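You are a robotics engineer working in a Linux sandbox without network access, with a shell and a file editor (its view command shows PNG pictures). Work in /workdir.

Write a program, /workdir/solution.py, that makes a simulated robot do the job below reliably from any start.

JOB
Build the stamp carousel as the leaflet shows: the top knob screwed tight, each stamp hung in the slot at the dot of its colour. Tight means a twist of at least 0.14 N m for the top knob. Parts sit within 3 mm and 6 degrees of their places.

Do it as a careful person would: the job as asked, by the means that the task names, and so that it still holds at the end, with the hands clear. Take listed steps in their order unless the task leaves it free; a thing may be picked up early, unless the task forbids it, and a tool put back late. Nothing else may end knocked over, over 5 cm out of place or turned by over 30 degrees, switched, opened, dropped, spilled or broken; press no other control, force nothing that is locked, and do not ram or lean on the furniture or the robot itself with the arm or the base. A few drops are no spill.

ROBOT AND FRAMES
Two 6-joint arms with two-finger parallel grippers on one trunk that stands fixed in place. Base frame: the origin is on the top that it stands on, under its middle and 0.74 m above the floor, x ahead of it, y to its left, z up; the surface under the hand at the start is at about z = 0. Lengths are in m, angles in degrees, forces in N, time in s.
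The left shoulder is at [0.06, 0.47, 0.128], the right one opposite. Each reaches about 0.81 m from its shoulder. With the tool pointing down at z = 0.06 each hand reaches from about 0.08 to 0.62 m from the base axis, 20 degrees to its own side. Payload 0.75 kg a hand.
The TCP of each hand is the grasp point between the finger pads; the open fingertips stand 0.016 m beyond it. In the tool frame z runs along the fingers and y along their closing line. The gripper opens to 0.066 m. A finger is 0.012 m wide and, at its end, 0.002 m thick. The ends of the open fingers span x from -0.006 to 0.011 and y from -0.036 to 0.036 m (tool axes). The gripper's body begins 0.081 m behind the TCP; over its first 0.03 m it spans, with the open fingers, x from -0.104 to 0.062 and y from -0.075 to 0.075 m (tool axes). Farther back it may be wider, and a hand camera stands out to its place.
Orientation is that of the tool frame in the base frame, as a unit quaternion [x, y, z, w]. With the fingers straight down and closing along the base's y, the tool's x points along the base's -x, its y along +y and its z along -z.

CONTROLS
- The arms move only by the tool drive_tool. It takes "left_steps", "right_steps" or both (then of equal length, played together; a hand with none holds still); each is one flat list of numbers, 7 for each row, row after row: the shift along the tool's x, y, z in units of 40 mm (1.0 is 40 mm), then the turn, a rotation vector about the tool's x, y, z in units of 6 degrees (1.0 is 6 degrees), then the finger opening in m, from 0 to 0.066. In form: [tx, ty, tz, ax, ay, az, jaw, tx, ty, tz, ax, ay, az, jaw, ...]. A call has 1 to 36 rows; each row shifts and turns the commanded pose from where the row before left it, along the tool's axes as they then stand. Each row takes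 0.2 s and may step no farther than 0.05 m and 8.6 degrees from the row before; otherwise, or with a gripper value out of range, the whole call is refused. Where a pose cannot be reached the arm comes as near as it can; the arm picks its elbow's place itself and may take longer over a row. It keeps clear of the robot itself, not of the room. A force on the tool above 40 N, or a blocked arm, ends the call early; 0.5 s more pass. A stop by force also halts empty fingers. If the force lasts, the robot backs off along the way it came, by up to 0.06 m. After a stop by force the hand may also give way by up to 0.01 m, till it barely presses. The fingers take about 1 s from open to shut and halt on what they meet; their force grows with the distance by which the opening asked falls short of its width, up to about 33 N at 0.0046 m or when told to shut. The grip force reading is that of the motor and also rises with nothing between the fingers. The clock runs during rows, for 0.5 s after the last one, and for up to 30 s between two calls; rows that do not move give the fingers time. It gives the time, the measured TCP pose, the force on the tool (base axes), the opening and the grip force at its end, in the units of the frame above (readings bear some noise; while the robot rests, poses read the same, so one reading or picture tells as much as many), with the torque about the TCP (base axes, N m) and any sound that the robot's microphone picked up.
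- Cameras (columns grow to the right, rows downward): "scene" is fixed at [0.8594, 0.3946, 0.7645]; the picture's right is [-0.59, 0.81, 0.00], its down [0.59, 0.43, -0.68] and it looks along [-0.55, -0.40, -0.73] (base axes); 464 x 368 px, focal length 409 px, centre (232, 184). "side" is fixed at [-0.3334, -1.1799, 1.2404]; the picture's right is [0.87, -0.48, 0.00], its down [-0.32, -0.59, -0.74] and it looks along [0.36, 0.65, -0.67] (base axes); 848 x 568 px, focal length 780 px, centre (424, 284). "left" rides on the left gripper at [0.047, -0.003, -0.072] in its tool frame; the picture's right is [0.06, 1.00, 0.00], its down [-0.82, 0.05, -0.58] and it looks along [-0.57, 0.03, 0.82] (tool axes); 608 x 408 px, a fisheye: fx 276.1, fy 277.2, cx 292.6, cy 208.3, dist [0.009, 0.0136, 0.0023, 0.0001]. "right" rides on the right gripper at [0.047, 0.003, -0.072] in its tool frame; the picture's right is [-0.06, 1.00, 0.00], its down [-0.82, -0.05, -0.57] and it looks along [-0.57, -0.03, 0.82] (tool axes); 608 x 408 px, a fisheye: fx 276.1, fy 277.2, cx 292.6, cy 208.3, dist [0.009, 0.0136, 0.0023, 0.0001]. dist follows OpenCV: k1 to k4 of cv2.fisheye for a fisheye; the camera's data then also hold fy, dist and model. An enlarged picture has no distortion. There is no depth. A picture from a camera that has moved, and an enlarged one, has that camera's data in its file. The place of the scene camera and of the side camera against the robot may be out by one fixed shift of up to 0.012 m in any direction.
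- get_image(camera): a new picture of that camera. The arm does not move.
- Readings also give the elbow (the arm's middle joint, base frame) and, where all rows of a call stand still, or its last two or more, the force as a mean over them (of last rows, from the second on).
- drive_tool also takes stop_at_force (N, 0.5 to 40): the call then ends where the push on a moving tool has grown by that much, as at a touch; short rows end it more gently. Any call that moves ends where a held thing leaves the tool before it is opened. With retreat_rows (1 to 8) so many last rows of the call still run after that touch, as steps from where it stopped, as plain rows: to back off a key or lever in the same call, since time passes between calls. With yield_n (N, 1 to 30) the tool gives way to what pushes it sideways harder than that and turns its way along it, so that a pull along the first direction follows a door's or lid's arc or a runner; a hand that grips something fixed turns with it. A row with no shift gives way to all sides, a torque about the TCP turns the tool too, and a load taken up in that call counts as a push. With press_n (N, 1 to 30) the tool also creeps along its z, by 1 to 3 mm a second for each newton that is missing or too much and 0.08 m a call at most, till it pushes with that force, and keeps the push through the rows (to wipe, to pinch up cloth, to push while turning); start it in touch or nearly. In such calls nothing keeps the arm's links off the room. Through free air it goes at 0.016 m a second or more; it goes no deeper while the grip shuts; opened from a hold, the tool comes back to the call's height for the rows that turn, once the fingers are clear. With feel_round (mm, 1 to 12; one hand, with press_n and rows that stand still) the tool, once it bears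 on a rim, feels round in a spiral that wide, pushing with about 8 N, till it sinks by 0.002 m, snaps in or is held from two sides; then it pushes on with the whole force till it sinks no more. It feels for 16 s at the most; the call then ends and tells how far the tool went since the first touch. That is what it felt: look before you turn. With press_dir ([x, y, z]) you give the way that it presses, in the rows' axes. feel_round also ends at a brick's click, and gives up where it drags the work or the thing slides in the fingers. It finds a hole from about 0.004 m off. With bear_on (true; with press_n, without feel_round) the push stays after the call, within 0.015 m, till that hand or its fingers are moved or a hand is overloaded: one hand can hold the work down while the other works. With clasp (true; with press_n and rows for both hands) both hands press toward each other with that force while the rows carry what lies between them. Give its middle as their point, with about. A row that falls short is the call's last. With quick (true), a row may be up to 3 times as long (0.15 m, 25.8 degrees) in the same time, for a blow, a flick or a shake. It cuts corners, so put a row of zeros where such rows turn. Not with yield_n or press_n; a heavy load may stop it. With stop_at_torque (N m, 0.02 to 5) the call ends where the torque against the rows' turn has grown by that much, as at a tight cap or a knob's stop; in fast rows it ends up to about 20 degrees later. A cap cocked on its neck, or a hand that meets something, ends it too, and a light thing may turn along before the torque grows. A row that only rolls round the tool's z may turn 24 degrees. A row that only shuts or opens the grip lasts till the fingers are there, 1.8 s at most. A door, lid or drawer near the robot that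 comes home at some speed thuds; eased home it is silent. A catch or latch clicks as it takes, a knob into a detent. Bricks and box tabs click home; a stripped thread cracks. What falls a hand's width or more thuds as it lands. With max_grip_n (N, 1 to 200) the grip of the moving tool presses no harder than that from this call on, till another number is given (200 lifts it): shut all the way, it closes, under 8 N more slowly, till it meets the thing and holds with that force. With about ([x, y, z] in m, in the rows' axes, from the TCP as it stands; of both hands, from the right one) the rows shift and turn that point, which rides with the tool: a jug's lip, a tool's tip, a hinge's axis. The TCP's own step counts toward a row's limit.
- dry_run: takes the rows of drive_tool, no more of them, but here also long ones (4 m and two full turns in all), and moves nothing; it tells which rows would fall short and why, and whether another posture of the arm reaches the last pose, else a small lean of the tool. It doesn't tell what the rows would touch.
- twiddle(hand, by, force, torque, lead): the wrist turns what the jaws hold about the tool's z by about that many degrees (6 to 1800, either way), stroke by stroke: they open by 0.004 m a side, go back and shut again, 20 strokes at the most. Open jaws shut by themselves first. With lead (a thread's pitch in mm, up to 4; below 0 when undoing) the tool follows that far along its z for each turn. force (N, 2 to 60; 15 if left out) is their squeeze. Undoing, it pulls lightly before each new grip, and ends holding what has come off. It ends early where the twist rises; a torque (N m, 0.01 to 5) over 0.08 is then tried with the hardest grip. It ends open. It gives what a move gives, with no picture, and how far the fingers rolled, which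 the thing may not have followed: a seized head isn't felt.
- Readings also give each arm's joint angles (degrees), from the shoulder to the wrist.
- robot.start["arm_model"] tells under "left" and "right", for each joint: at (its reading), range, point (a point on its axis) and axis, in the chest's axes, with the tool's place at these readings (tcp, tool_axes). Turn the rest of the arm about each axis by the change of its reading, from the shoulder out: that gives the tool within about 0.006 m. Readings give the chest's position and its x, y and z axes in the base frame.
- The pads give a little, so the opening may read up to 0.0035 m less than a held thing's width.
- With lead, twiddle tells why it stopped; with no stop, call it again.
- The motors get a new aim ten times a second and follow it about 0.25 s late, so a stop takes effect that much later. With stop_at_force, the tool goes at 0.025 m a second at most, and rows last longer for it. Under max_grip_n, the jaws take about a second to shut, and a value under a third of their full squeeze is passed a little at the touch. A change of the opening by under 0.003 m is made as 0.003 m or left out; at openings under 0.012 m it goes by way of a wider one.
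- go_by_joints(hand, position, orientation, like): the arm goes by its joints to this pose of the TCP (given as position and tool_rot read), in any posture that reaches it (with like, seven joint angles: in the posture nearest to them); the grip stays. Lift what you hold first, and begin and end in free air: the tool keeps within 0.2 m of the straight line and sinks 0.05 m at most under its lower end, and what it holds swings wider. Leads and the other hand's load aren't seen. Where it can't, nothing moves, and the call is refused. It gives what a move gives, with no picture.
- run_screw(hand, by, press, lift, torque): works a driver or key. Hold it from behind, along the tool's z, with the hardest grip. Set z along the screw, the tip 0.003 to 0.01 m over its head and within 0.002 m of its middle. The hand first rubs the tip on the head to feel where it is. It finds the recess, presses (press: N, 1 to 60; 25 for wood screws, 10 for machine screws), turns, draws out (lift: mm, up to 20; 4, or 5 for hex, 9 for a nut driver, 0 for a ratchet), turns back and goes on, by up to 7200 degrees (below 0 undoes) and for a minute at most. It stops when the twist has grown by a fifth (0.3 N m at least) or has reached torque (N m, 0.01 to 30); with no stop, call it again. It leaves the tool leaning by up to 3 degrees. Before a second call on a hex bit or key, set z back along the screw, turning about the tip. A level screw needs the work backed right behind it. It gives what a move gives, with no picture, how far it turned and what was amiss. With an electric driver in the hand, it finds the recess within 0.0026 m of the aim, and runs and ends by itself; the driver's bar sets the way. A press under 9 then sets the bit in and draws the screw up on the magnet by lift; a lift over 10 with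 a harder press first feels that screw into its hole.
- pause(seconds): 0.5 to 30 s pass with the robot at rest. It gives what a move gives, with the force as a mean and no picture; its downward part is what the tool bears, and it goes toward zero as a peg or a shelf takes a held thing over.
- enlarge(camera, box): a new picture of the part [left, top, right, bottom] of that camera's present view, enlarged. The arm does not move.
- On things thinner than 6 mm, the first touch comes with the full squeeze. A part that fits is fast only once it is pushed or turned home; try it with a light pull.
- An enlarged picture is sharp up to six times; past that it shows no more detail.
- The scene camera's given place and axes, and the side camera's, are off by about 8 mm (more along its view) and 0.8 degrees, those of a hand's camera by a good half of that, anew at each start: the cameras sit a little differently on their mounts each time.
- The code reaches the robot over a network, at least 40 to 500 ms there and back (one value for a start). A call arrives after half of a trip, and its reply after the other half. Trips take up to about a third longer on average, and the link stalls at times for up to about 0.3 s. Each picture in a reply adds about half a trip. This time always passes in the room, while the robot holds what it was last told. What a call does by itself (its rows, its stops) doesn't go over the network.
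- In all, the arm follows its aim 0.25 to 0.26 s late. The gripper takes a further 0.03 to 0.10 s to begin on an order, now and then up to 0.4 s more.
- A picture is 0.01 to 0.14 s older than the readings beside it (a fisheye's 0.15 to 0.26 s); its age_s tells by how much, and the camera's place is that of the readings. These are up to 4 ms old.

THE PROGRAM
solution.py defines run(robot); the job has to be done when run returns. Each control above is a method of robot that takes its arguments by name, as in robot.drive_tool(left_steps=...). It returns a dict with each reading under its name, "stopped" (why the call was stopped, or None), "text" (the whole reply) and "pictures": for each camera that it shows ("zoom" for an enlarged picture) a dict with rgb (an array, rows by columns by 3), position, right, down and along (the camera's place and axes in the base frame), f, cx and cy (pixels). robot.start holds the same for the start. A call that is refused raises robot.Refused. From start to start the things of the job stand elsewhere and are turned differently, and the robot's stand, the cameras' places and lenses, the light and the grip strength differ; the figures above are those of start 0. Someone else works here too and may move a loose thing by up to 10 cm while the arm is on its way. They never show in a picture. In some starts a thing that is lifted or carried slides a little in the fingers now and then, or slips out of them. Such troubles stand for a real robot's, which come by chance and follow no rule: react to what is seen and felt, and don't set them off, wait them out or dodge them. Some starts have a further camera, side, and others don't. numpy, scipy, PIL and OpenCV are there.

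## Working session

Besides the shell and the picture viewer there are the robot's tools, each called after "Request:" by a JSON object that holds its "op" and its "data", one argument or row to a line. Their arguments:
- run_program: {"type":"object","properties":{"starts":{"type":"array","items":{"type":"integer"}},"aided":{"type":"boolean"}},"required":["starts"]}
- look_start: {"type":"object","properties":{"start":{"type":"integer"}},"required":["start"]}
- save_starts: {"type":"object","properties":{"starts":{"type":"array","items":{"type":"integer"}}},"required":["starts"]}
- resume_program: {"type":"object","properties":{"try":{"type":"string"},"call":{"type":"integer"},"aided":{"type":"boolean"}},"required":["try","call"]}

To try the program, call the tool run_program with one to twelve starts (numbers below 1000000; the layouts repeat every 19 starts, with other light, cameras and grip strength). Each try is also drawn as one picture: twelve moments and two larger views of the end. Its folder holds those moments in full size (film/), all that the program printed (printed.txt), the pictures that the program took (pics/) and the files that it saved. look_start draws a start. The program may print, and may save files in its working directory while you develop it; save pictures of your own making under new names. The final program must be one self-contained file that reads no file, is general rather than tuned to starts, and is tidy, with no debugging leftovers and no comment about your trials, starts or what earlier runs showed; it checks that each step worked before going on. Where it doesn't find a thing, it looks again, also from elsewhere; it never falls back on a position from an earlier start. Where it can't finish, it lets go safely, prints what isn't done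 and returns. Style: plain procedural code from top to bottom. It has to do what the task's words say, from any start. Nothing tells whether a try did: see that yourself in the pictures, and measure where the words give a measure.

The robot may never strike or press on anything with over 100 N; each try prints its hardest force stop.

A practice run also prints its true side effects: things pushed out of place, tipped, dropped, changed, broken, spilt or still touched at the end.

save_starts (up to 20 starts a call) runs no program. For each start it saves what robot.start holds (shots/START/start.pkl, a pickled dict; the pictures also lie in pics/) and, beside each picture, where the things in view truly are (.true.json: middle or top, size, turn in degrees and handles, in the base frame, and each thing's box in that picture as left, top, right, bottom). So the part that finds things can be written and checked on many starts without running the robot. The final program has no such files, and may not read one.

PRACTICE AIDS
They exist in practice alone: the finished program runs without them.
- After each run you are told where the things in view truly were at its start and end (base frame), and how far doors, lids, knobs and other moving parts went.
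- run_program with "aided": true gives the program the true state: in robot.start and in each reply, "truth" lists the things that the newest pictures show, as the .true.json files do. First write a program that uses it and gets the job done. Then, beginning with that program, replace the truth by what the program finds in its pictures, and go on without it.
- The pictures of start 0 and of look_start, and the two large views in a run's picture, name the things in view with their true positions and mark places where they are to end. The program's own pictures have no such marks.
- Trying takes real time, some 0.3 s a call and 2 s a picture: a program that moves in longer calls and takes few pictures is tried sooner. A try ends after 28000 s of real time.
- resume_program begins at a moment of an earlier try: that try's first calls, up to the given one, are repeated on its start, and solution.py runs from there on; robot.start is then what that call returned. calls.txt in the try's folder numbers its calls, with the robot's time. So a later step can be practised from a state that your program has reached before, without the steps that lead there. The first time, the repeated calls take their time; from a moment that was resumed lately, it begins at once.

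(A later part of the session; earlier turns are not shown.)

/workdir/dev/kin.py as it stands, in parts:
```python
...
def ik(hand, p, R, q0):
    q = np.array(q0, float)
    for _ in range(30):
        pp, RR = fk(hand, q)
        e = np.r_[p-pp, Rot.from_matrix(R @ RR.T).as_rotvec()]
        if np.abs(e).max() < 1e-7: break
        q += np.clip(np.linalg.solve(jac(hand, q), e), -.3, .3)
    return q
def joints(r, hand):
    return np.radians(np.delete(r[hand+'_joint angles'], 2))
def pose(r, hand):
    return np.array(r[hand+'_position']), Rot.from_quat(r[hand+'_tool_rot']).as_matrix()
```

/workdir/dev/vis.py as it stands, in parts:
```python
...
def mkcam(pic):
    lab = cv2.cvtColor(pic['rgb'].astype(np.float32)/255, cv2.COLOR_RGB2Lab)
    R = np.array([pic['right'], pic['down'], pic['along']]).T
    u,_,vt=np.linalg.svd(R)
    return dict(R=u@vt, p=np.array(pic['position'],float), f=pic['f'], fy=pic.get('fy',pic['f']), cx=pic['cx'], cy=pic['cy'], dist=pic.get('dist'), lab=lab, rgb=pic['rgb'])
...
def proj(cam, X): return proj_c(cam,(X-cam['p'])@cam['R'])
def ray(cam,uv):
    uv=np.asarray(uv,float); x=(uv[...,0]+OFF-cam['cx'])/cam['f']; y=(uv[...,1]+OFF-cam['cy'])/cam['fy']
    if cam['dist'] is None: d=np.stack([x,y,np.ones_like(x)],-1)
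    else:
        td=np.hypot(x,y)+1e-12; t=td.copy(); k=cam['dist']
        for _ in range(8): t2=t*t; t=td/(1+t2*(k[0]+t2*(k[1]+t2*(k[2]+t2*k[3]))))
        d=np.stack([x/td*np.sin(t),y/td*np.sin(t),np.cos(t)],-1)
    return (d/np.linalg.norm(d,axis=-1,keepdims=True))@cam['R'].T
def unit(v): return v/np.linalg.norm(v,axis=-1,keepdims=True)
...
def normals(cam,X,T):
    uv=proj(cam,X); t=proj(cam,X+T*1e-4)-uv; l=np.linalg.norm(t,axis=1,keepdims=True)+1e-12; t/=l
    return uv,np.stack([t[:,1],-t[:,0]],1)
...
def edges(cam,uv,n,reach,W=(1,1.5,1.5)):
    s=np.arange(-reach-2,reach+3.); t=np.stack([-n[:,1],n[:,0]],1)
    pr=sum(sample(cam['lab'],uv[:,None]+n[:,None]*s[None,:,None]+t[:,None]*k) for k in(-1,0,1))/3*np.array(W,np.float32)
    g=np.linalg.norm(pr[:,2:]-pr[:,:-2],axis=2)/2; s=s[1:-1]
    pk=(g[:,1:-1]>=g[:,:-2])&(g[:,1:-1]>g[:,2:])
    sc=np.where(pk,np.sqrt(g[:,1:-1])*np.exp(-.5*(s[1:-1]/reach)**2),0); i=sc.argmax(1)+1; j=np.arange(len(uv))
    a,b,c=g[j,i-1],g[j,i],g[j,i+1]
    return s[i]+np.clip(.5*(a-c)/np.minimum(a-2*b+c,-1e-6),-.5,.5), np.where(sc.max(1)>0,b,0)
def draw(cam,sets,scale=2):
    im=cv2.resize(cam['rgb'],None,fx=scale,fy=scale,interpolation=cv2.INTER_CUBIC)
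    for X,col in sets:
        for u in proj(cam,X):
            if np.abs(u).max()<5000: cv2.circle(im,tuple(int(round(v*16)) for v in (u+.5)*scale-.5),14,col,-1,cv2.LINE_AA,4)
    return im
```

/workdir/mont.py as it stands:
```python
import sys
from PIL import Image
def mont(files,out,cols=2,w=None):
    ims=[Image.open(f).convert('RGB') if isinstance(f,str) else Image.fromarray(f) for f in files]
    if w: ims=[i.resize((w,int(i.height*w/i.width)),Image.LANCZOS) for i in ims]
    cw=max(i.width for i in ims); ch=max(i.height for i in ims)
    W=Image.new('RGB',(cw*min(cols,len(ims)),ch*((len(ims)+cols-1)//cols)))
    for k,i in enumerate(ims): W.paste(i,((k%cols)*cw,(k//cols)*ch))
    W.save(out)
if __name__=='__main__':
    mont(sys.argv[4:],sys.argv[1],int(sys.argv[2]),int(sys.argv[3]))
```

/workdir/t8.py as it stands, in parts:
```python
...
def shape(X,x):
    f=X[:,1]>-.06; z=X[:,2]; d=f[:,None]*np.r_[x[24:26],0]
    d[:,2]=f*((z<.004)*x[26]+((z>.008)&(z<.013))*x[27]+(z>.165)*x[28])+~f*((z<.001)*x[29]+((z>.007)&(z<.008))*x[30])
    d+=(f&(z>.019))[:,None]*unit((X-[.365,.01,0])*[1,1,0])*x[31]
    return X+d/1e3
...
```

```bash
cd /workdir
python3 -c "
import pickle,cv2,numpy as np
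from mont import mont
L=pickle.load(open('runs/007_start3/log.pkl','rb'))
ims=[]
for i in (25,27,26,28):
    im=L[i]['pic']['rgb']; im=(255*(im/255.)**.5).astype(np.uint8).copy(); print(L[i]['r']['right_gripper_width'],L[i+2]['r']['right_gripper_width'])
    for k in range(0,608,50):
        im[:6,k]=(0,255,255); cv2.putText(im,str(k),(k,16),0,.35,(0,255,255))
        if k<im.shape[0]: im[k,:6]=(0,255,255); cv2.putText(im,str(k),(8,k+4),0,.35,(0,255,255))
    ims.append(im)
W=np.vstack([np.hstack(ims[:2]),np.hstack(ims[2:])]); cv2.imwrite('pics/a.png',W[...,::-1])
"
```

```text
0.066 0.03
0.03 0.0
0.066 0.03
0.03 0.0
```

View /workdir/pics/a.png

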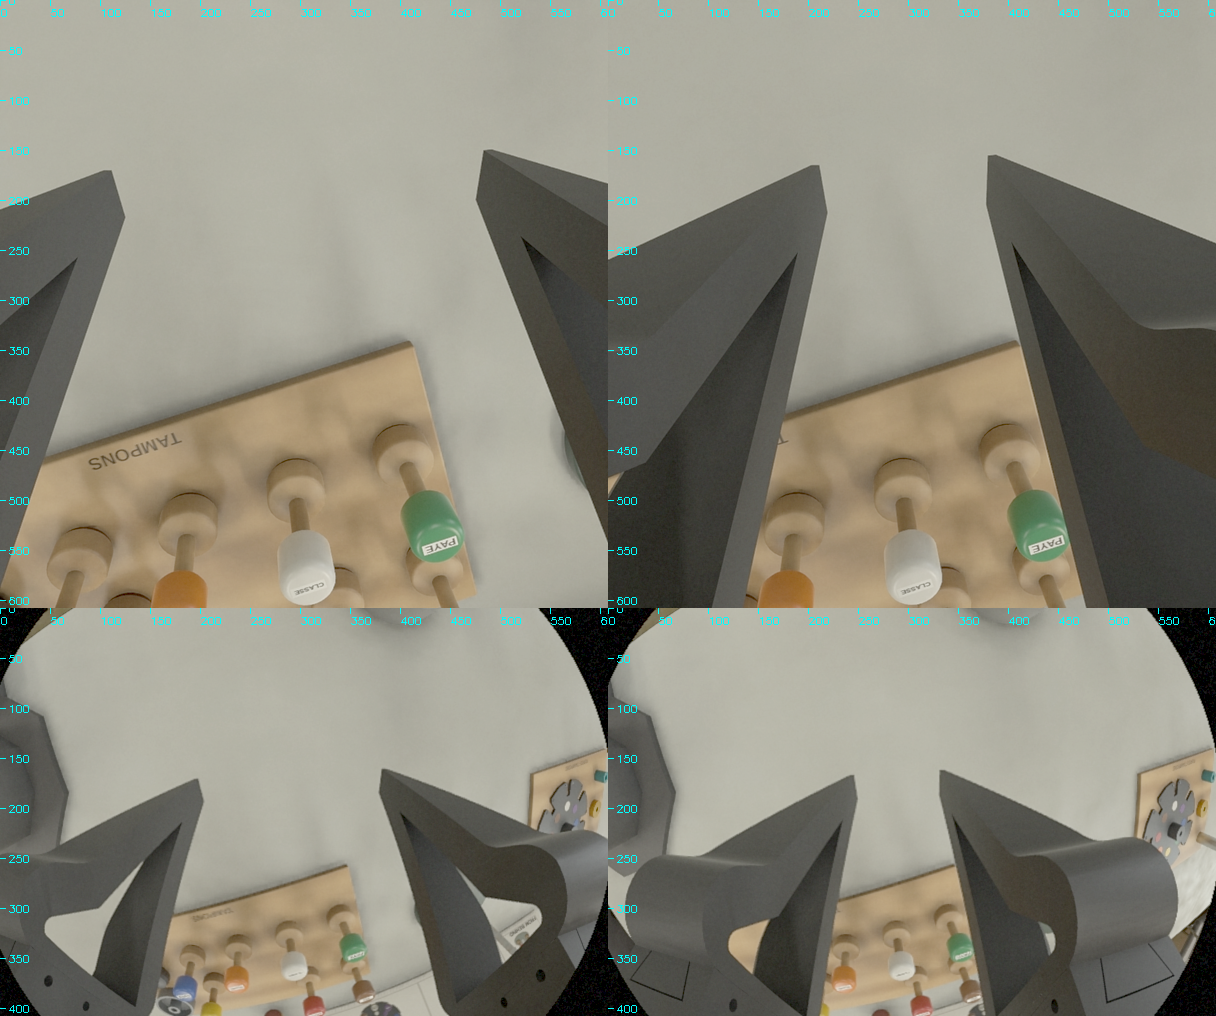

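```bash
cd /workdir; cat > t10.py <<'E'
import sys; sys.path.insert(0,'dev')
from kin import *
from vis import *
import pickle
from mont import mont
from scipy.optimize import least_squares
np.set_printoptions(precision=2,suppress=True,linewidth=180)
L=pickle.load(open('runs/007_start3/log.pkl','rb')); h='right'
def toolcam(l,x):
    c=mkcam(l['pic']); p,R=pose(l['r'],l['hand']); c['p']=R.T@(c['p']-p)+x[:3]/1e3; c['R']=Rot.from_rotvec(np.radians(x[3:])).as_matrix()@R.T@c['R']; return c
x0=np.array([3.1,.5,1.87,.32,-.09,-1.58])
c=toolcam(L[25],x0); print(c['p'])
def tri(us):
    A=np.zeros((3,3));b=np.zeros(3)
    for u,y in us:
        d=ray(c,u); P=np.eye(3)-np.outer(d,d); A+=P;b+=P@(c['p']-[0,y,0])
    return np.linalg.solve(A,b)*1e3
for n,a,b in [('O',(104,170),(203,165)),('A',(111,170),(211,165)),('B',(125,216),(219,212)),('H',(77,258),(189,253))]: print('L',n,tri([(a,-.033),(b,-.015)]))
for n,a,b in [('O',(492,150),(388,155)),('A',(484,150),(380,156)),('B',(476,200),(378,205)),('H',(521,237),(405,242))]: print('R',n,tri([(a,.033),(b,.015)]))
c=toolcam(L[26],x0)
for n,a,b in [('hole corner',(137,398),(196,404)),('knee',(113,301),(170,308)),('hump',(95,247),(150,247))]: print('L',n,tri([(a,-.033),(b,-.015)]))
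c0=toolcam(L[25],x0)
def lines(P):
    O,A,B,F,U=P.reshape(5,3)/1e3
    return [(A,B,.15,.85,8),(B,F,.04,1,24),(O,U,.04,1,24)]
def pts(P,w):
    X=[];T=[]
    for s in(-1,1):
        for a,b,t0,t1,n in lines(P):
            t=np.linspace(t0,t1,n)[:,None]; X.append((a+(b-a)*t+[0,w/2,0])*[1,s,1]); T.append(np.tile(unit(b-a)*[1,s,1],(n,1)))
    return np.vstack(X),np.vstack(T)
P=np.array([5.5,1.5,16, 5.5,0,16, -4,0,16, -12,0,-25, 11,17,-25.])
def hit(u,y,z):
    d=ray(c0,u); return (c0['p']+d*(z-c0['p'][2])/d[2]-[0,y,0])*1e3
print(hit((0,590),-.033,-.02),hit((107,607),-.015,-.02),hit((0,208),-.033,-.01),hit((0,259),-.015,-.01))
c=c0
def plane(u,v,y):
    n=np.cross(ray(c,u),ray(c,v)); return n,n@(c['p']-[0,y,0])
for n,a,b in [('far',((125,216),(0,590),-.033),((219,212),(107,607),-.015)),('top',((104,170),(0,208),-.033),((203,165),(0,259),-.015)),('farR',((476,200),(607,543),.033),((378,205),(492,607),.015)),('topR',((492,150),(607,183),.033),((388,155),(607,243),.015))]:
    (n1,d1),(n2,d2)=plane(*a),plane(*b)
    print(n,[np.linalg.solve([n1,n2,[0,0,1]],[d1,d2,z])*1e3 for z in(.016,-.025)])
E
python3 t10.py
```

```text
[ 0.05  0.   -0.07]
L O [ 7.34 -1.56 16.87]
L A [ 7.72  0.05 16.05]
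L B [-2.38  0.18 16.61]
L H [ 0.98 -1.8  -1.27]
R O [ 9.39  1.29 15.78]
R A [ 9.4  -0.12 15.65]
R B [-0.53  0.03 15.58]
R H [ 2.43  2.31 -0.87]
L hole corner [-23.44  -9.18 -53.33]
L knee [ -3.54 -13.78 -34.69]
L hump [  9.38 -17.26 -26.96]
[-71.34 -31.42 -20.  ] [-79.9  -28.82 -20.  ] [ 15.39  -4.93 -10.  ] [  7.15 -25.9  -10.  ]
far [array([-3.76, -0.4 , 16.  ]), array([-36.29, -12.92, -25.  ])]
top [array([ 5.79, -6.31, 16.  ]), array([ 14.99, -21.53, -25.  ])]
farR [array([ 0.49, -0.35, 16.  ]), array([-21.57,   7.59, -25.  ])]
topR [array([10.62, -2.07, 16.  ]), array([ 19.97,  14.46, -25.  ])]
```

```bash
cd /workdir; cat > t11.py <<'E'
import sys; sys.path.insert(0,'dev')
from kin import *
from vis import *
import pickle
from mont import mont
np.set_printoptions(precision=2,suppress=True,linewidth=180)
L=[l for d in('3','10') for l in pickle.load(open(f'runs/007_start{d}/log.pkl','rb')) if l['tag']=='fingers' and l['pic']['f']>400]
C=[]
for l in L:
    c=mkcam(l['pic']); p,R=pose(l['r'],l['hand']); c['p']=R.T@(c['p']-p); c['R']=R.T@c['R']; c['w']=l['r'][l['hand']+'_gripper_width']; C.append(c)
for k in range(4):
    p=np.mean([c['p'] for c in C[3*k:3*k+3]],0); R=Rot.from_matrix([c['R'] for c in C[3*k:3*k+3]]).mean().as_matrix(); print(p*1e3,R.T.round(4).tolist())
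    for c in C[3*k:3*k+3]: c['p']=p;c['R']=R
def mv(c,x):
    Q=Rot.from_rotvec(np.radians(x[3:])).as_matrix(); return dict(c,p=Q@c['p']+x[:3]/1e3,R=Q@c['R'])
def pts(P,w):
    O,A,B,F,U=np.array([[P[0],P[1],16],[P[2],0,16],[P[3],P[4],16],[P[5],P[6],-15],[P[7],P[8],-15]])/1e3
    X=[];T=[]
    for s in(-1,1):
        for a,b,t0,t1,n in [(A,B,.2,.8,12),(B,F,.05,1,24),(O,U,.05,1,24),(O,A,.45,.55,4)]:
            t=np.linspace(t0,t1,n)[:,None]; X.append((a+(b-a)*t+[0,w/2,0])*[1,s,1]); T.append(np.tile(unit(b-a)*[1,s,1],(n,1)))
    return np.vstack(X),np.vstack(T)
x=np.r_[8.5,1.5,8.5,-1.5,0,-20,6,14,13,np.tile([3.1,.5,1.8,0,0,0],4)]; x0=x.copy()
for reach in[40,30,20,12,8,5,3,2,2]:
    obs=[]
    for i,c in enumerate(C):
        if c['w']<.01: continue
        cc=mv(c,x[9+6*(i//3):][:6]); X,T=pts(x[:9],c['w']); uv,n=normals(cc,X,T); d,g=edges(cc,uv,n,reach); ok=((uv>4)&(uv<603)).all(1)&(g>4); obs.append((i,uv+n*d[:,None],n,ok))
    def res(x): return np.concatenate([(((proj(mv(C[i],x[9+6*(i//3):][:6]),pts(x[:9],C[i]['w'])[0])-uv)*n).sum(1))[ok] for i,uv,n,ok in obs])
    pw=np.r_[np.full(9,.01),np.tile([.05,.05,.05,3,3,3],4)]; x0[9:]=0; x0[15:18]=[3.1,.5,1.8]; x0[18:20]=[.32,-.09]; pw[15:20]=100
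    for it in range(4):
        r=res(x); J=np.stack([(res(x+np.eye(33)[i]*1e-3)-r)/1e-3 for i in range(33)],1); w=1/(1+(r/(reach*.25))**2); x-=np.linalg.solve(J.T@(J*w[:,None])+np.diag(pw),J.T@(w*r)+pw*(x-x0))
print(x[:9]); print(x[9:].reshape(4,6)); print(np.percentile(abs(res(x)),[50,90,99]))
mont([draw(mv(C[i],x[9+6*(i//3):][:6]),[(pts(x[:9],C[i]['w'])[0],(255,0,255))],1) for i in(0,10)],'pics/a.png',2,500)
E
python3 t11.py
```

```text
[ 47.92  -2.64 -71.19] [[0.0616, 0.9981, 0.0008], [-0.8167, 0.0508, -0.5748], [-0.5738, 0.0347, 0.8183]]
[ 47.38   2.71 -71.78] [[-0.0587, 0.9983, 0.0003], [-0.8172, -0.0479, -0.5744], [-0.5734, -0.034, 0.8186]]
[ 47.91  -2.52 -71.4 ] [[0.0598, 0.9982, 0.0003], [-0.8178, 0.0491, -0.5734], [-0.5724, 0.0341, 0.8193]]
[ 47.47   2.78 -71.74] [[-0.0593, 0.9982, -0.0003], [-0.8173, -0.0487, -0.5742], [-0.5732, -0.0338, 0.8187]]
[  8.67   1.66   8.8   -1.13  -0.18 -12.57   3.02  14.57  15.96]
[[-4.85  1.03 -0.36  0.13  0.17  0.11]
 [ 3.1   1.2   1.67  0.25 -0.09  0.03]
 [ 1.13 -1.7   2.38 -0.17 -0.14 -0.36]
 [-6.49 -1.84  4.73  0.12  0.19  0.88]]
[0.12 0.32 0.6 ]
```

View /workdir/pics/a.png

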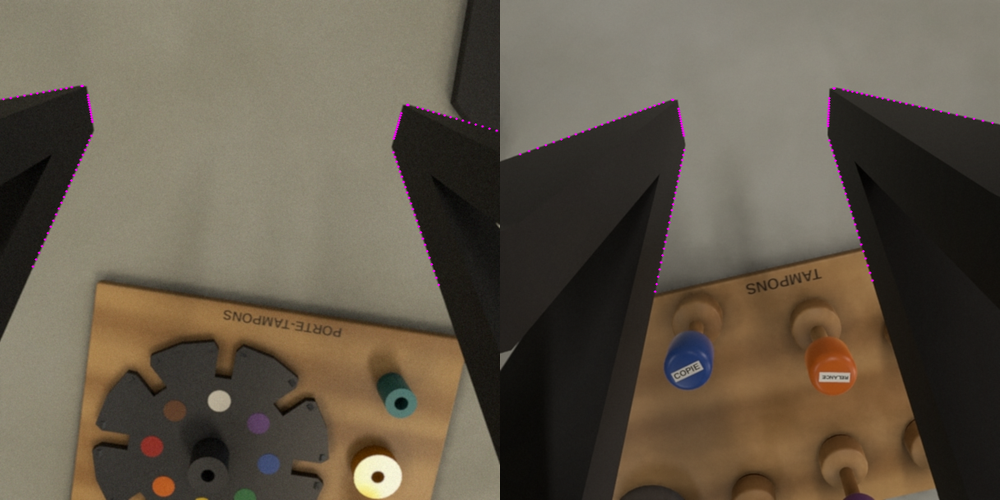

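```bash
cd /workdir
cat > t12.py <<'E'
import sys; sys.path.insert(0,'dev')
from kin import *
import pickle
np.set_printoptions(precision=1,suppress=True,linewidth=180,floatmode='fixed',sign=' ')
A=[pickle.load(open(f'runs/006_start{d}/log.pkl','rb')) for d in(3,5,15)]
prev=None
for i in list(range(22))+[25,38,39,40,41,43,44,46,47]:
    l=A[0][i]; h='right'; q=joints(l['r'],h); qc=ik(h,l['cmd'][0],l['cmd'][1],q); qp=ik(h,*A[0][max(i-1,0)]['cmd'][:2],q)
    print(i,np.round(np.degrees(qc)[[0,1,2,4]]).astype(int),''.join('+' if v>.002 else '-' if v<-.002 else '0' for v in (qc-qp)[[0,1,2,4]]),*[str(np.degrees(joints(a[i]['r'],h)-qc)[[0,1,2,4]])+str((pose(a[i]['r'],h)[0]-l['cmd'][0])*1e3) for a in A[:2]])
E
python3 t12.py
```

```text
0 [  48    1   79  100] 0000 [ 0.3  1.3  0.2 -0.3][ 1.3  4.0 -9.1] [-0.1  1.3  1.0 -0.3][  1.6   0.8 -12.3]
1 [  57   17   63  100] ++-0 [-0.1  0.5  0.6 -0.1][ 0.6 -0.8 -6.7] [-0.1 -0.1  1.5 -0.6][-0.9 -2.0 -6.7]
2 [  61   33   41  106] ++-+ [-0.1  0.4  0.8 -0.2][ 0.4 -1.1 -7.1] [-0.1 -0.3  1.9 -0.8][-0.7 -1.9 -6.8]
3 [  57   17   63  100] --+- [ 0.1  1.9 -0.1  0.2][  1.4   2.8 -13.8] [-0.1  1.7 -0.0  0.1][  1.9   2.3 -13.0]
4 [  48    1   79  100] --+0 [ 0.1  1.6 -0.5  0.2][ 2.3  4.0 -7.6] [ 0.2  1.4 -0.0 -0.1][ 1.2  4.3 -8.4]
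5 [ 35 -12  93  99] --+- [-0.1  1.1  0.1  0.2][ 1.8  0.7 -5.9] [ 0.5  1.1  0.6 -0.2][ 0.1  3.5 -7.9]
6 [  48    1   79  100] ++-+ [-0.5  0.1  0.8  0.2][ 0.2 -3.4 -4.2] [-0.2  0.5  0.8 -0.4][ 1.0 -0.1 -7.0]
7 [  42   10   67  103] -+-+ [-0.2  0.0  1.1  0.0][-1.1 -2.5 -5.2] [ 0.0  0.3  0.9 -0.3][-0.1  0.0 -6.6]
8 [  48    1   79  100] +-+- [-0.3  1.3 -0.0  0.5][ 2.3  0.4 -7.3] [-0.5  1.7 -0.3  0.3][ 4.8  1.3 -8.9]
9 [56 -6 87 99] +-+- [-0.4  1.1 -0.1  0.4][ 3.1 -0.1 -6.1] [-0.1  1.1 -0.1  0.3][ 1.1  1.1 -6.1]
10 [  48    1   79  100] -+-+ [-0.1  0.1  0.9 -0.0][-1.0 -1.7 -5.1] [ 0.2  0.1  1.2 -0.4][-2.1  0.4 -6.5]
11 [ 48   0  91  89] 0-+- [-0.1  0.9 -0.0  0.1][ 1.2  0.7 -5.6] [ 0.1  1.0 -0.0  0.2][ 0.0  1.6 -6.1]
12 [  48    1  100   79] 0++- [-0.2  0.3 -0.1  0.2][ 0.6 -0.5 -1.4] [ 0.1  0.3 -0.0  0.2][-0.9  0.7 -1.8]
13 [  48    3  105   72] 0++- [-0.2  0.1  0.1  0.1][ 0.1 -1.5 -1.5] [ 0.0  0.4 -0.4  0.3][ 0.1  0.8 -0.9]
14 [  48    1  100   79] 0--+ [-0.1  1.4  0.8 -0.1][ -1.3  -2.1 -12.9] [ 0.0  1.4  0.7 -0.1][ -1.6  -1.0 -12.3]
15 [ 48   0  91  89] 0--+ [-0.1  1.1  1.1 -0.2][ -0.9  -1.0 -12.7] [ 0.0  1.3  1.2 -0.4][ -0.8  -0.7 -14.3]
16 [ 59  -6 112  74] +-+- [-0.0  1.2  0.0  0.2][ 0.1 -0.1 -6.2] [ 0.1  1.3  0.0  0.1][ 0.0  0.3 -7.5]
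17 [ 72  17  82  81] ++-+ [-0.3  0.0  1.4 -0.4][ 0.9 -5.0 -7.1] [-0.1  0.4  0.4  0.1][-0.3 -2.0 -5.5]
18 [ 72  17  69  94] 0--+ [-0.3  0.7  1.2 -0.4][  1.3  -2.0 -11.5] [-0.1  1.0  0.2  0.1][ 0.2  0.5 -9.0]
19 [ 37 -30 124  87] --+- [ 0.1  0.4  0.2 -0.1][-0.5  0.7 -2.4] [-0.3  0.5  0.2 -0.1][ 1.0 -0.4 -2.2]
20 [ 22  -7 103  84] -+-- [-0.1  0.0  1.0  0.2][-4.7 -2.0 -5.5] [-0.0 -0.1  1.0  0.0][-3.9 -1.0 -4.8]
21 [ 51   5  80  95] ++-+ [-0.1 -0.2  1.7 -0.5][-1.7 -3.4 -7.5] [-0.1 -0.0  1.2 -0.3][-1.1 -2.6 -6.0]
25 [ 51   5  80  95] 0000 [-0.1  0.3  0.8 -0.1][-0.5 -1.8 -6.1] [-0.0  0.4  0.7  0.1][-0.8 -1.6 -5.7]
38 [64 -5 98 80] +-+- [-0.3  0.9  0.5 -0.1][ 1.0 -0.9 -8.5] [-0.2  1.0  0.5 -0.0][-0.5 -0.2 -9.4]
39 [ 72  -8 105  74] +-+- [-0.3  1.1  0.1  0.1][ 0.7 -0.5 -8.2] [-0.0  1.1  0.4  0.1][-0.8 -0.8 -9.3]
40 [ 79  -8 112  72] +-+- [-0.1  1.0  0.1  0.2][ 0.0  0.2 -7.3] [-0.1  1.0  0.5 -0.0][-0.6 -0.7 -9.1]
41 [64 -5 98 80] -+-+ [ 0.2  0.1  1.1 -0.3][-1.8 -2.1 -6.4] [ 0.0  0.0  1.0 -0.2][-1.7 -2.3 -5.7]
43 [  60    9   82  103] ++-+ [-0.1  0.1  0.9 -0.0][-1.3 -2.5 -5.0] [ 0.0  0.2  0.9 -0.1][-1.8 -1.6 -5.6]
44 [  63   18   73  116] ++-+ [-0.0 -0.0  1.1 -0.5][-1.4 -1.4 -5.1] [-0.0  0.2  1.0 -0.4][-0.4 -1.4 -5.6]
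46 [ 51  -8 101  75] --+- [ 0.3  1.1  0.3  0.0][ 0.1  0.6 -8.4] [ 0.1  1.1  0.3 -0.1][ 0.8  0.3 -8.6]
47 [ 45 -14 112  62] --+- [ 0.1  1.0  0.1  0.4][-0.2 -0.1 -7.9] [-0.0  1.2  0.2  0.3][ 0.0  0.2 -8.9]
```

```bash
cd /workdir && ls && cat dev/kin.py && cat dev/mv.py && cat dev/vis.py
```

```text
dev
mont.py
pics
runs
shots
solution.py
start0
t0.py
t0.txt
t1.py
t10.py
t11.py
t12.py
t2.py
t3.py
t4.py
t5.py
t6.py
t7.py
t8.py
t9.py
import numpy as np
from scipy.spatial.transform import Rotation as Rot
SIDE = {'left': 1.0, 'right': -1.0}
def rx(a):
    c, s = np.cos(a), np.sin(a); return np.array([[1, 0, 0], [0, c, -s], [0, s, c]])
def ry(a):
    c, s = np.cos(a), np.sin(a); return np.array([[c, 0, s], [0, 1, 0], [-s, 0, c]])
def rz(a):
    c, s = np.cos(a), np.sin(a); return np.array([[c, -s, 0], [s, c, 0], [0, 0, 1]])
UP = np.array([0.0595, 0, 0.3]); FORE = 0.3; HAND = 0.1998
TOOL = ry(np.pi/2)
def fk(hand, q, full=False):
    s = SIDE[hand]
    sh = np.array([0.06, 0.47*s, 0.128])
    R1 = rz(-s*q[0]); R2 = R1 @ ry(q[1]); el = sh + R2 @ UP
    R3 = R2 @ ry(q[2]-np.pi/2); R4 = R3 @ rx(-s*q[3]); wr = el + R3[:, 0]*FORE
    R5 = R4 @ ry(q[4]); R6 = R5 @ rx(-s*q[5]); p = wr + R5[:, 0]*HAND
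    if full:
        return p, R6 @ TOOL, np.array([sh, sh, el, el, wr, wr]), np.array([[0, 0, -s], R1[:, 1], R1[:, 1], -s*R3[:, 0], R4[:, 1], -s*R5[:, 0]])
    return p, R6 @ TOOL
def jac(hand, q):
    p, R, P, A = fk(hand, q, True)
    return np.vstack([np.cross(A, p-P).T, A.T])
def ik(hand, p, R, q0):
    q = np.array(q0, float)
    for _ in range(30):
        pp, RR = fk(hand, q)
        e = np.r_[p-pp, Rot.from_matrix(R @ RR.T).as_rotvec()]
        if np.abs(e).max() < 1e-7: break
        q += np.clip(np.linalg.solve(jac(hand, q), e), -.3, .3)
    return q
def joints(r, hand):
    return np.radians(np.delete(r[hand+'_joint angles'], 2))
def pose(r, hand):
    return np.array(r[hand+'_position']), Rot.from_quat(r[hand+'_tool_rot']).as_matrix()
import pickle
DOWN = Rot.from_quat([0,1,0,0]).as_matrix()
def orient(yaw=0, pitch=0, roll=0):
    return rz(np.radians(yaw)) @ DOWN @ ry(np.radians(pitch)) @ rx(np.radians(roll))
class A: pass
def rows_to(p0,R0,p1,R1,jaw,step=0.03,ang=7.5):
    rv=Rot.from_matrix(R0.T@R1).as_rotvec()
    n=max(1,int(np.ceil(max(np.linalg.norm(p1-p0)/step,np.degrees(np.linalg.norm(rv))/ang))))
    rows=[];R=R0
    for i in range(n):
        rows.append(list(R.T@(p1-p0)/n/0.04)+list(np.degrees(rv)/n/6)+[jaw])
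        R=R@Rot.from_rotvec(rv/n).as_matrix()
    return rows
CMD={}
LOG=[]
def start(robot,h,p,R):
    r=robot.go_by_joints(hand=h,position=list(p),orientation=list(Rot.from_matrix(R).as_quat()))
    CMD[h]=[np.array(p,float),R,0.066]
    return r
def move(robot,h,p,R=None,jaw=None,step=0.03,**kw):
    c=CMD[h]; p=np.array(p,float); R=c[1] if R is None else R; jaw=c[2] if jaw is None else jaw
    rows=rows_to(c[0],c[1],p,R,jaw,step)
    for i in range(0,len(rows),36):
        r=robot.drive_tool(**{h+'_steps':[float(x) for w in rows[i:i+36] for x in w]},**kw)
    CMD[h]=[p,R,jaw]
    if r['stopped']: print('stopped',r['stopped'])
    return r
def snap(robot,h,r,tag,box=None,cam=None):
    if box is None: pic=robot.get_image(camera=cam or h)['pictures'][cam or h]
    else: pic=robot.enlarge(camera=cam or h,box=box)['pictures']['zoom']
    LOG.append(dict(tag=tag,hand=h,r={k:v for k,v in r.items() if k!='pictures'},pic=pic,cmd=list(CMD[h])))
def save(): pickle.dump(LOG,open('log.pkl','wb'))
import numpy as np, cv2
from scipy.spatial.transform import Rotation as Rot
def mkcam(pic):
    lab = cv2.cvtColor(pic['rgb'].astype(np.float32)/255, cv2.COLOR_RGB2Lab)
    R = np.array([pic['right'], pic['down'], pic['along']]).T
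    u,_,vt=np.linalg.svd(R)
    return dict(R=u@vt, p=np.array(pic['position'],float), f=pic['f'], fy=pic.get('fy',pic['f']), cx=pic['cx'], cy=pic['cy'], dist=pic.get('dist'), lab=lab, rgb=pic['rgb'])
OFF=0.5
def proj_c(cam, C):
    if cam['dist'] is None:
        z = np.maximum(C[...,2],1e-4); x=C[...,0]/z; y=C[...,1]/z
    else:
        r = np.hypot(C[...,0],C[...,1])+1e-12; t=np.arctan2(r,C[...,2]); k=cam['dist']; t2=t*t
        d = t*(1+t2*(k[0]+t2*(k[1]+t2*(k[2]+t2*k[3]))))/r; x=C[...,0]*d; y=C[...,1]*d
    return np.stack([cam['f']*x+cam['cx']-OFF, cam['fy']*y+cam['cy']-OFF],-1)
def proj(cam, X): return proj_c(cam,(X-cam['p'])@cam['R'])
def ray(cam,uv):
    uv=np.asarray(uv,float); x=(uv[...,0]+OFF-cam['cx'])/cam['f']; y=(uv[...,1]+OFF-cam['cy'])/cam['fy']
    if cam['dist'] is None: d=np.stack([x,y,np.ones_like(x)],-1)
    else:
        td=np.hypot(x,y)+1e-12; t=td.copy(); k=cam['dist']
        for _ in range(8): t2=t*t; t=td/(1+t2*(k[0]+t2*(k[1]+t2*(k[2]+t2*k[3]))))
        d=np.stack([x/td*np.sin(t),y/td*np.sin(t),np.cos(t)],-1)
    return (d/np.linalg.norm(d,axis=-1,keepdims=True))@cam['R'].T
def unit(v): return v/np.linalg.norm(v,axis=-1,keepdims=True)
def frame(a):
    e=unit(np.cross(a,[1.,0,0] if abs(a[0])<.9 else [0,1.,0])); return np.array([e,np.cross(a,e),a]).T
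def inside(profile,r,z):
    res=np.zeros(r.shape,bool)
    for (r0,z0),(r1,z1) in zip(profile,np.roll(profile,-1,0)):
        if z0!=z1: res^=((z0>z)!=(z1>z))&(r<r0+(z-z0)*(r1-r0)/(z1-z0))
    return res
def contour(profile, c, a, eye, step=0.002):
    """points, tangents and silhouette flags of a turned solid; profile runs counter-clockwise in (r, z)"""
    F=frame(a); e=(eye-c)@F; P=np.asarray(profile,float); n=len(P)
    d=np.roll(P,-1,0)-P; L=np.linalg.norm(d,axis=1); N=np.stack([d[:,1],-d[:,0]],1)/L[:,None]
    pts=[];tan=[];sil=[]; rho=np.hypot(e[0],e[1]); phi=np.arctan2(e[1],e[0])
    for i in range(n):
        r,z=P[i]
        if r>0:
            m=max(16,int(2*np.pi*r/step)); t=np.arange(m)*2*np.pi/m; u=rho*np.cos(t-phi)-r
            f0=N[i-1,0]*u+N[i-1,1]*(e[2]-z)>0; f1=N[i,0]*u+N[i,1]*(e[2]-z)>0
            convex=d[i-1,0]*d[i,1]-d[i-1,1]*d[i,0]>0
            s=(f0!=f1)&convex; keep=s|(f0&f1&(N[i-1]@N[i]<.6))
            t=t[keep]; pts.append(np.stack([r*np.cos(t),r*np.sin(t),z+0*t],1)); tan.append(np.stack([-np.sin(t),np.cos(t),0*t],1)); sil.append(s[keep])
        if N[i,0]>1e-6 and rho>1e-6:
            k=(r-N[i,1]*(e[2]-z)/N[i,0])/rho
            if abs(k)<1:
                m=max(1,int(L[i]/step)); w=P[i]+d[i]*((np.arange(m)+.5)/m)[:,None]
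                for t in (phi+np.arccos(k),phi-np.arccos(k)):
                    pts.append(np.stack([w[:,0]*np.cos(t),w[:,0]*np.sin(t),w[:,1]],1)); tan.append(np.tile([d[i,0]*np.cos(t)/L[i],d[i,0]*np.sin(t)/L[i],d[i,1]/L[i]],(m,1))); sil.append(np.ones(m,bool))
    X=np.vstack(pts);T=np.vstack(tan);S=np.concatenate(sil)
    v=unit(e-X); size=np.hypot(2*P[:,0].max(),np.ptp(P[:,1]))
    Y=X[:,None]+v[:,None]*np.geomspace(.0015,size,24)[None,:,None]
    ok=~inside(P,np.hypot(Y[...,0],Y[...,1]),Y[...,2]).any(1)
    return X[ok]@F.T+c,T[ok]@F.T,S[ok]
def normals(cam,X,T):
    uv=proj(cam,X); t=proj(cam,X+T*1e-4)-uv; l=np.linalg.norm(t,axis=1,keepdims=True)+1e-12; t/=l
    return uv,np.stack([t[:,1],-t[:,0]],1)
def sample(img,uv):
    return cv2.remap(img,uv[...,0].astype(np.float32),uv[...,1].astype(np.float32),cv2.INTER_LINEAR,borderMode=cv2.BORDER_REPLICATE)
def edges(cam,uv,n,reach,W=(1,1.5,1.5)):
    s=np.arange(-reach-2,reach+3.); t=np.stack([-n[:,1],n[:,0]],1)
    pr=sum(sample(cam['lab'],uv[:,None]+n[:,None]*s[None,:,None]+t[:,None]*k) for k in(-1,0,1))/3*np.array(W,np.float32)
    g=np.linalg.norm(pr[:,2:]-pr[:,:-2],axis=2)/2; s=s[1:-1]
    pk=(g[:,1:-1]>=g[:,:-2])&(g[:,1:-1]>g[:,2:])
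    sc=np.where(pk,np.sqrt(g[:,1:-1])*np.exp(-.5*(s[1:-1]/reach)**2),0); i=sc.argmax(1)+1; j=np.arange(len(uv))
    a,b,c=g[j,i-1],g[j,i],g[j,i+1]
    return s[i]+np.clip(.5*(a-c)/np.minimum(a-2*b+c,-1e-6),-.5,.5), np.where(sc.max(1)>0,b,0)
def draw(cam,sets,scale=2):
    im=cv2.resize(cam['rgb'],None,fx=scale,fy=scale,interpolation=cv2.INTER_CUBIC)
    for X,col in sets:
        for u in proj(cam,X):
            if np.abs(u).max()<5000: cv2.circle(im,tuple(int(round(v*16)) for v in (u+.5)*scale-.5),14,col,-1,cv2.LINE_AA,4)
    return im
```

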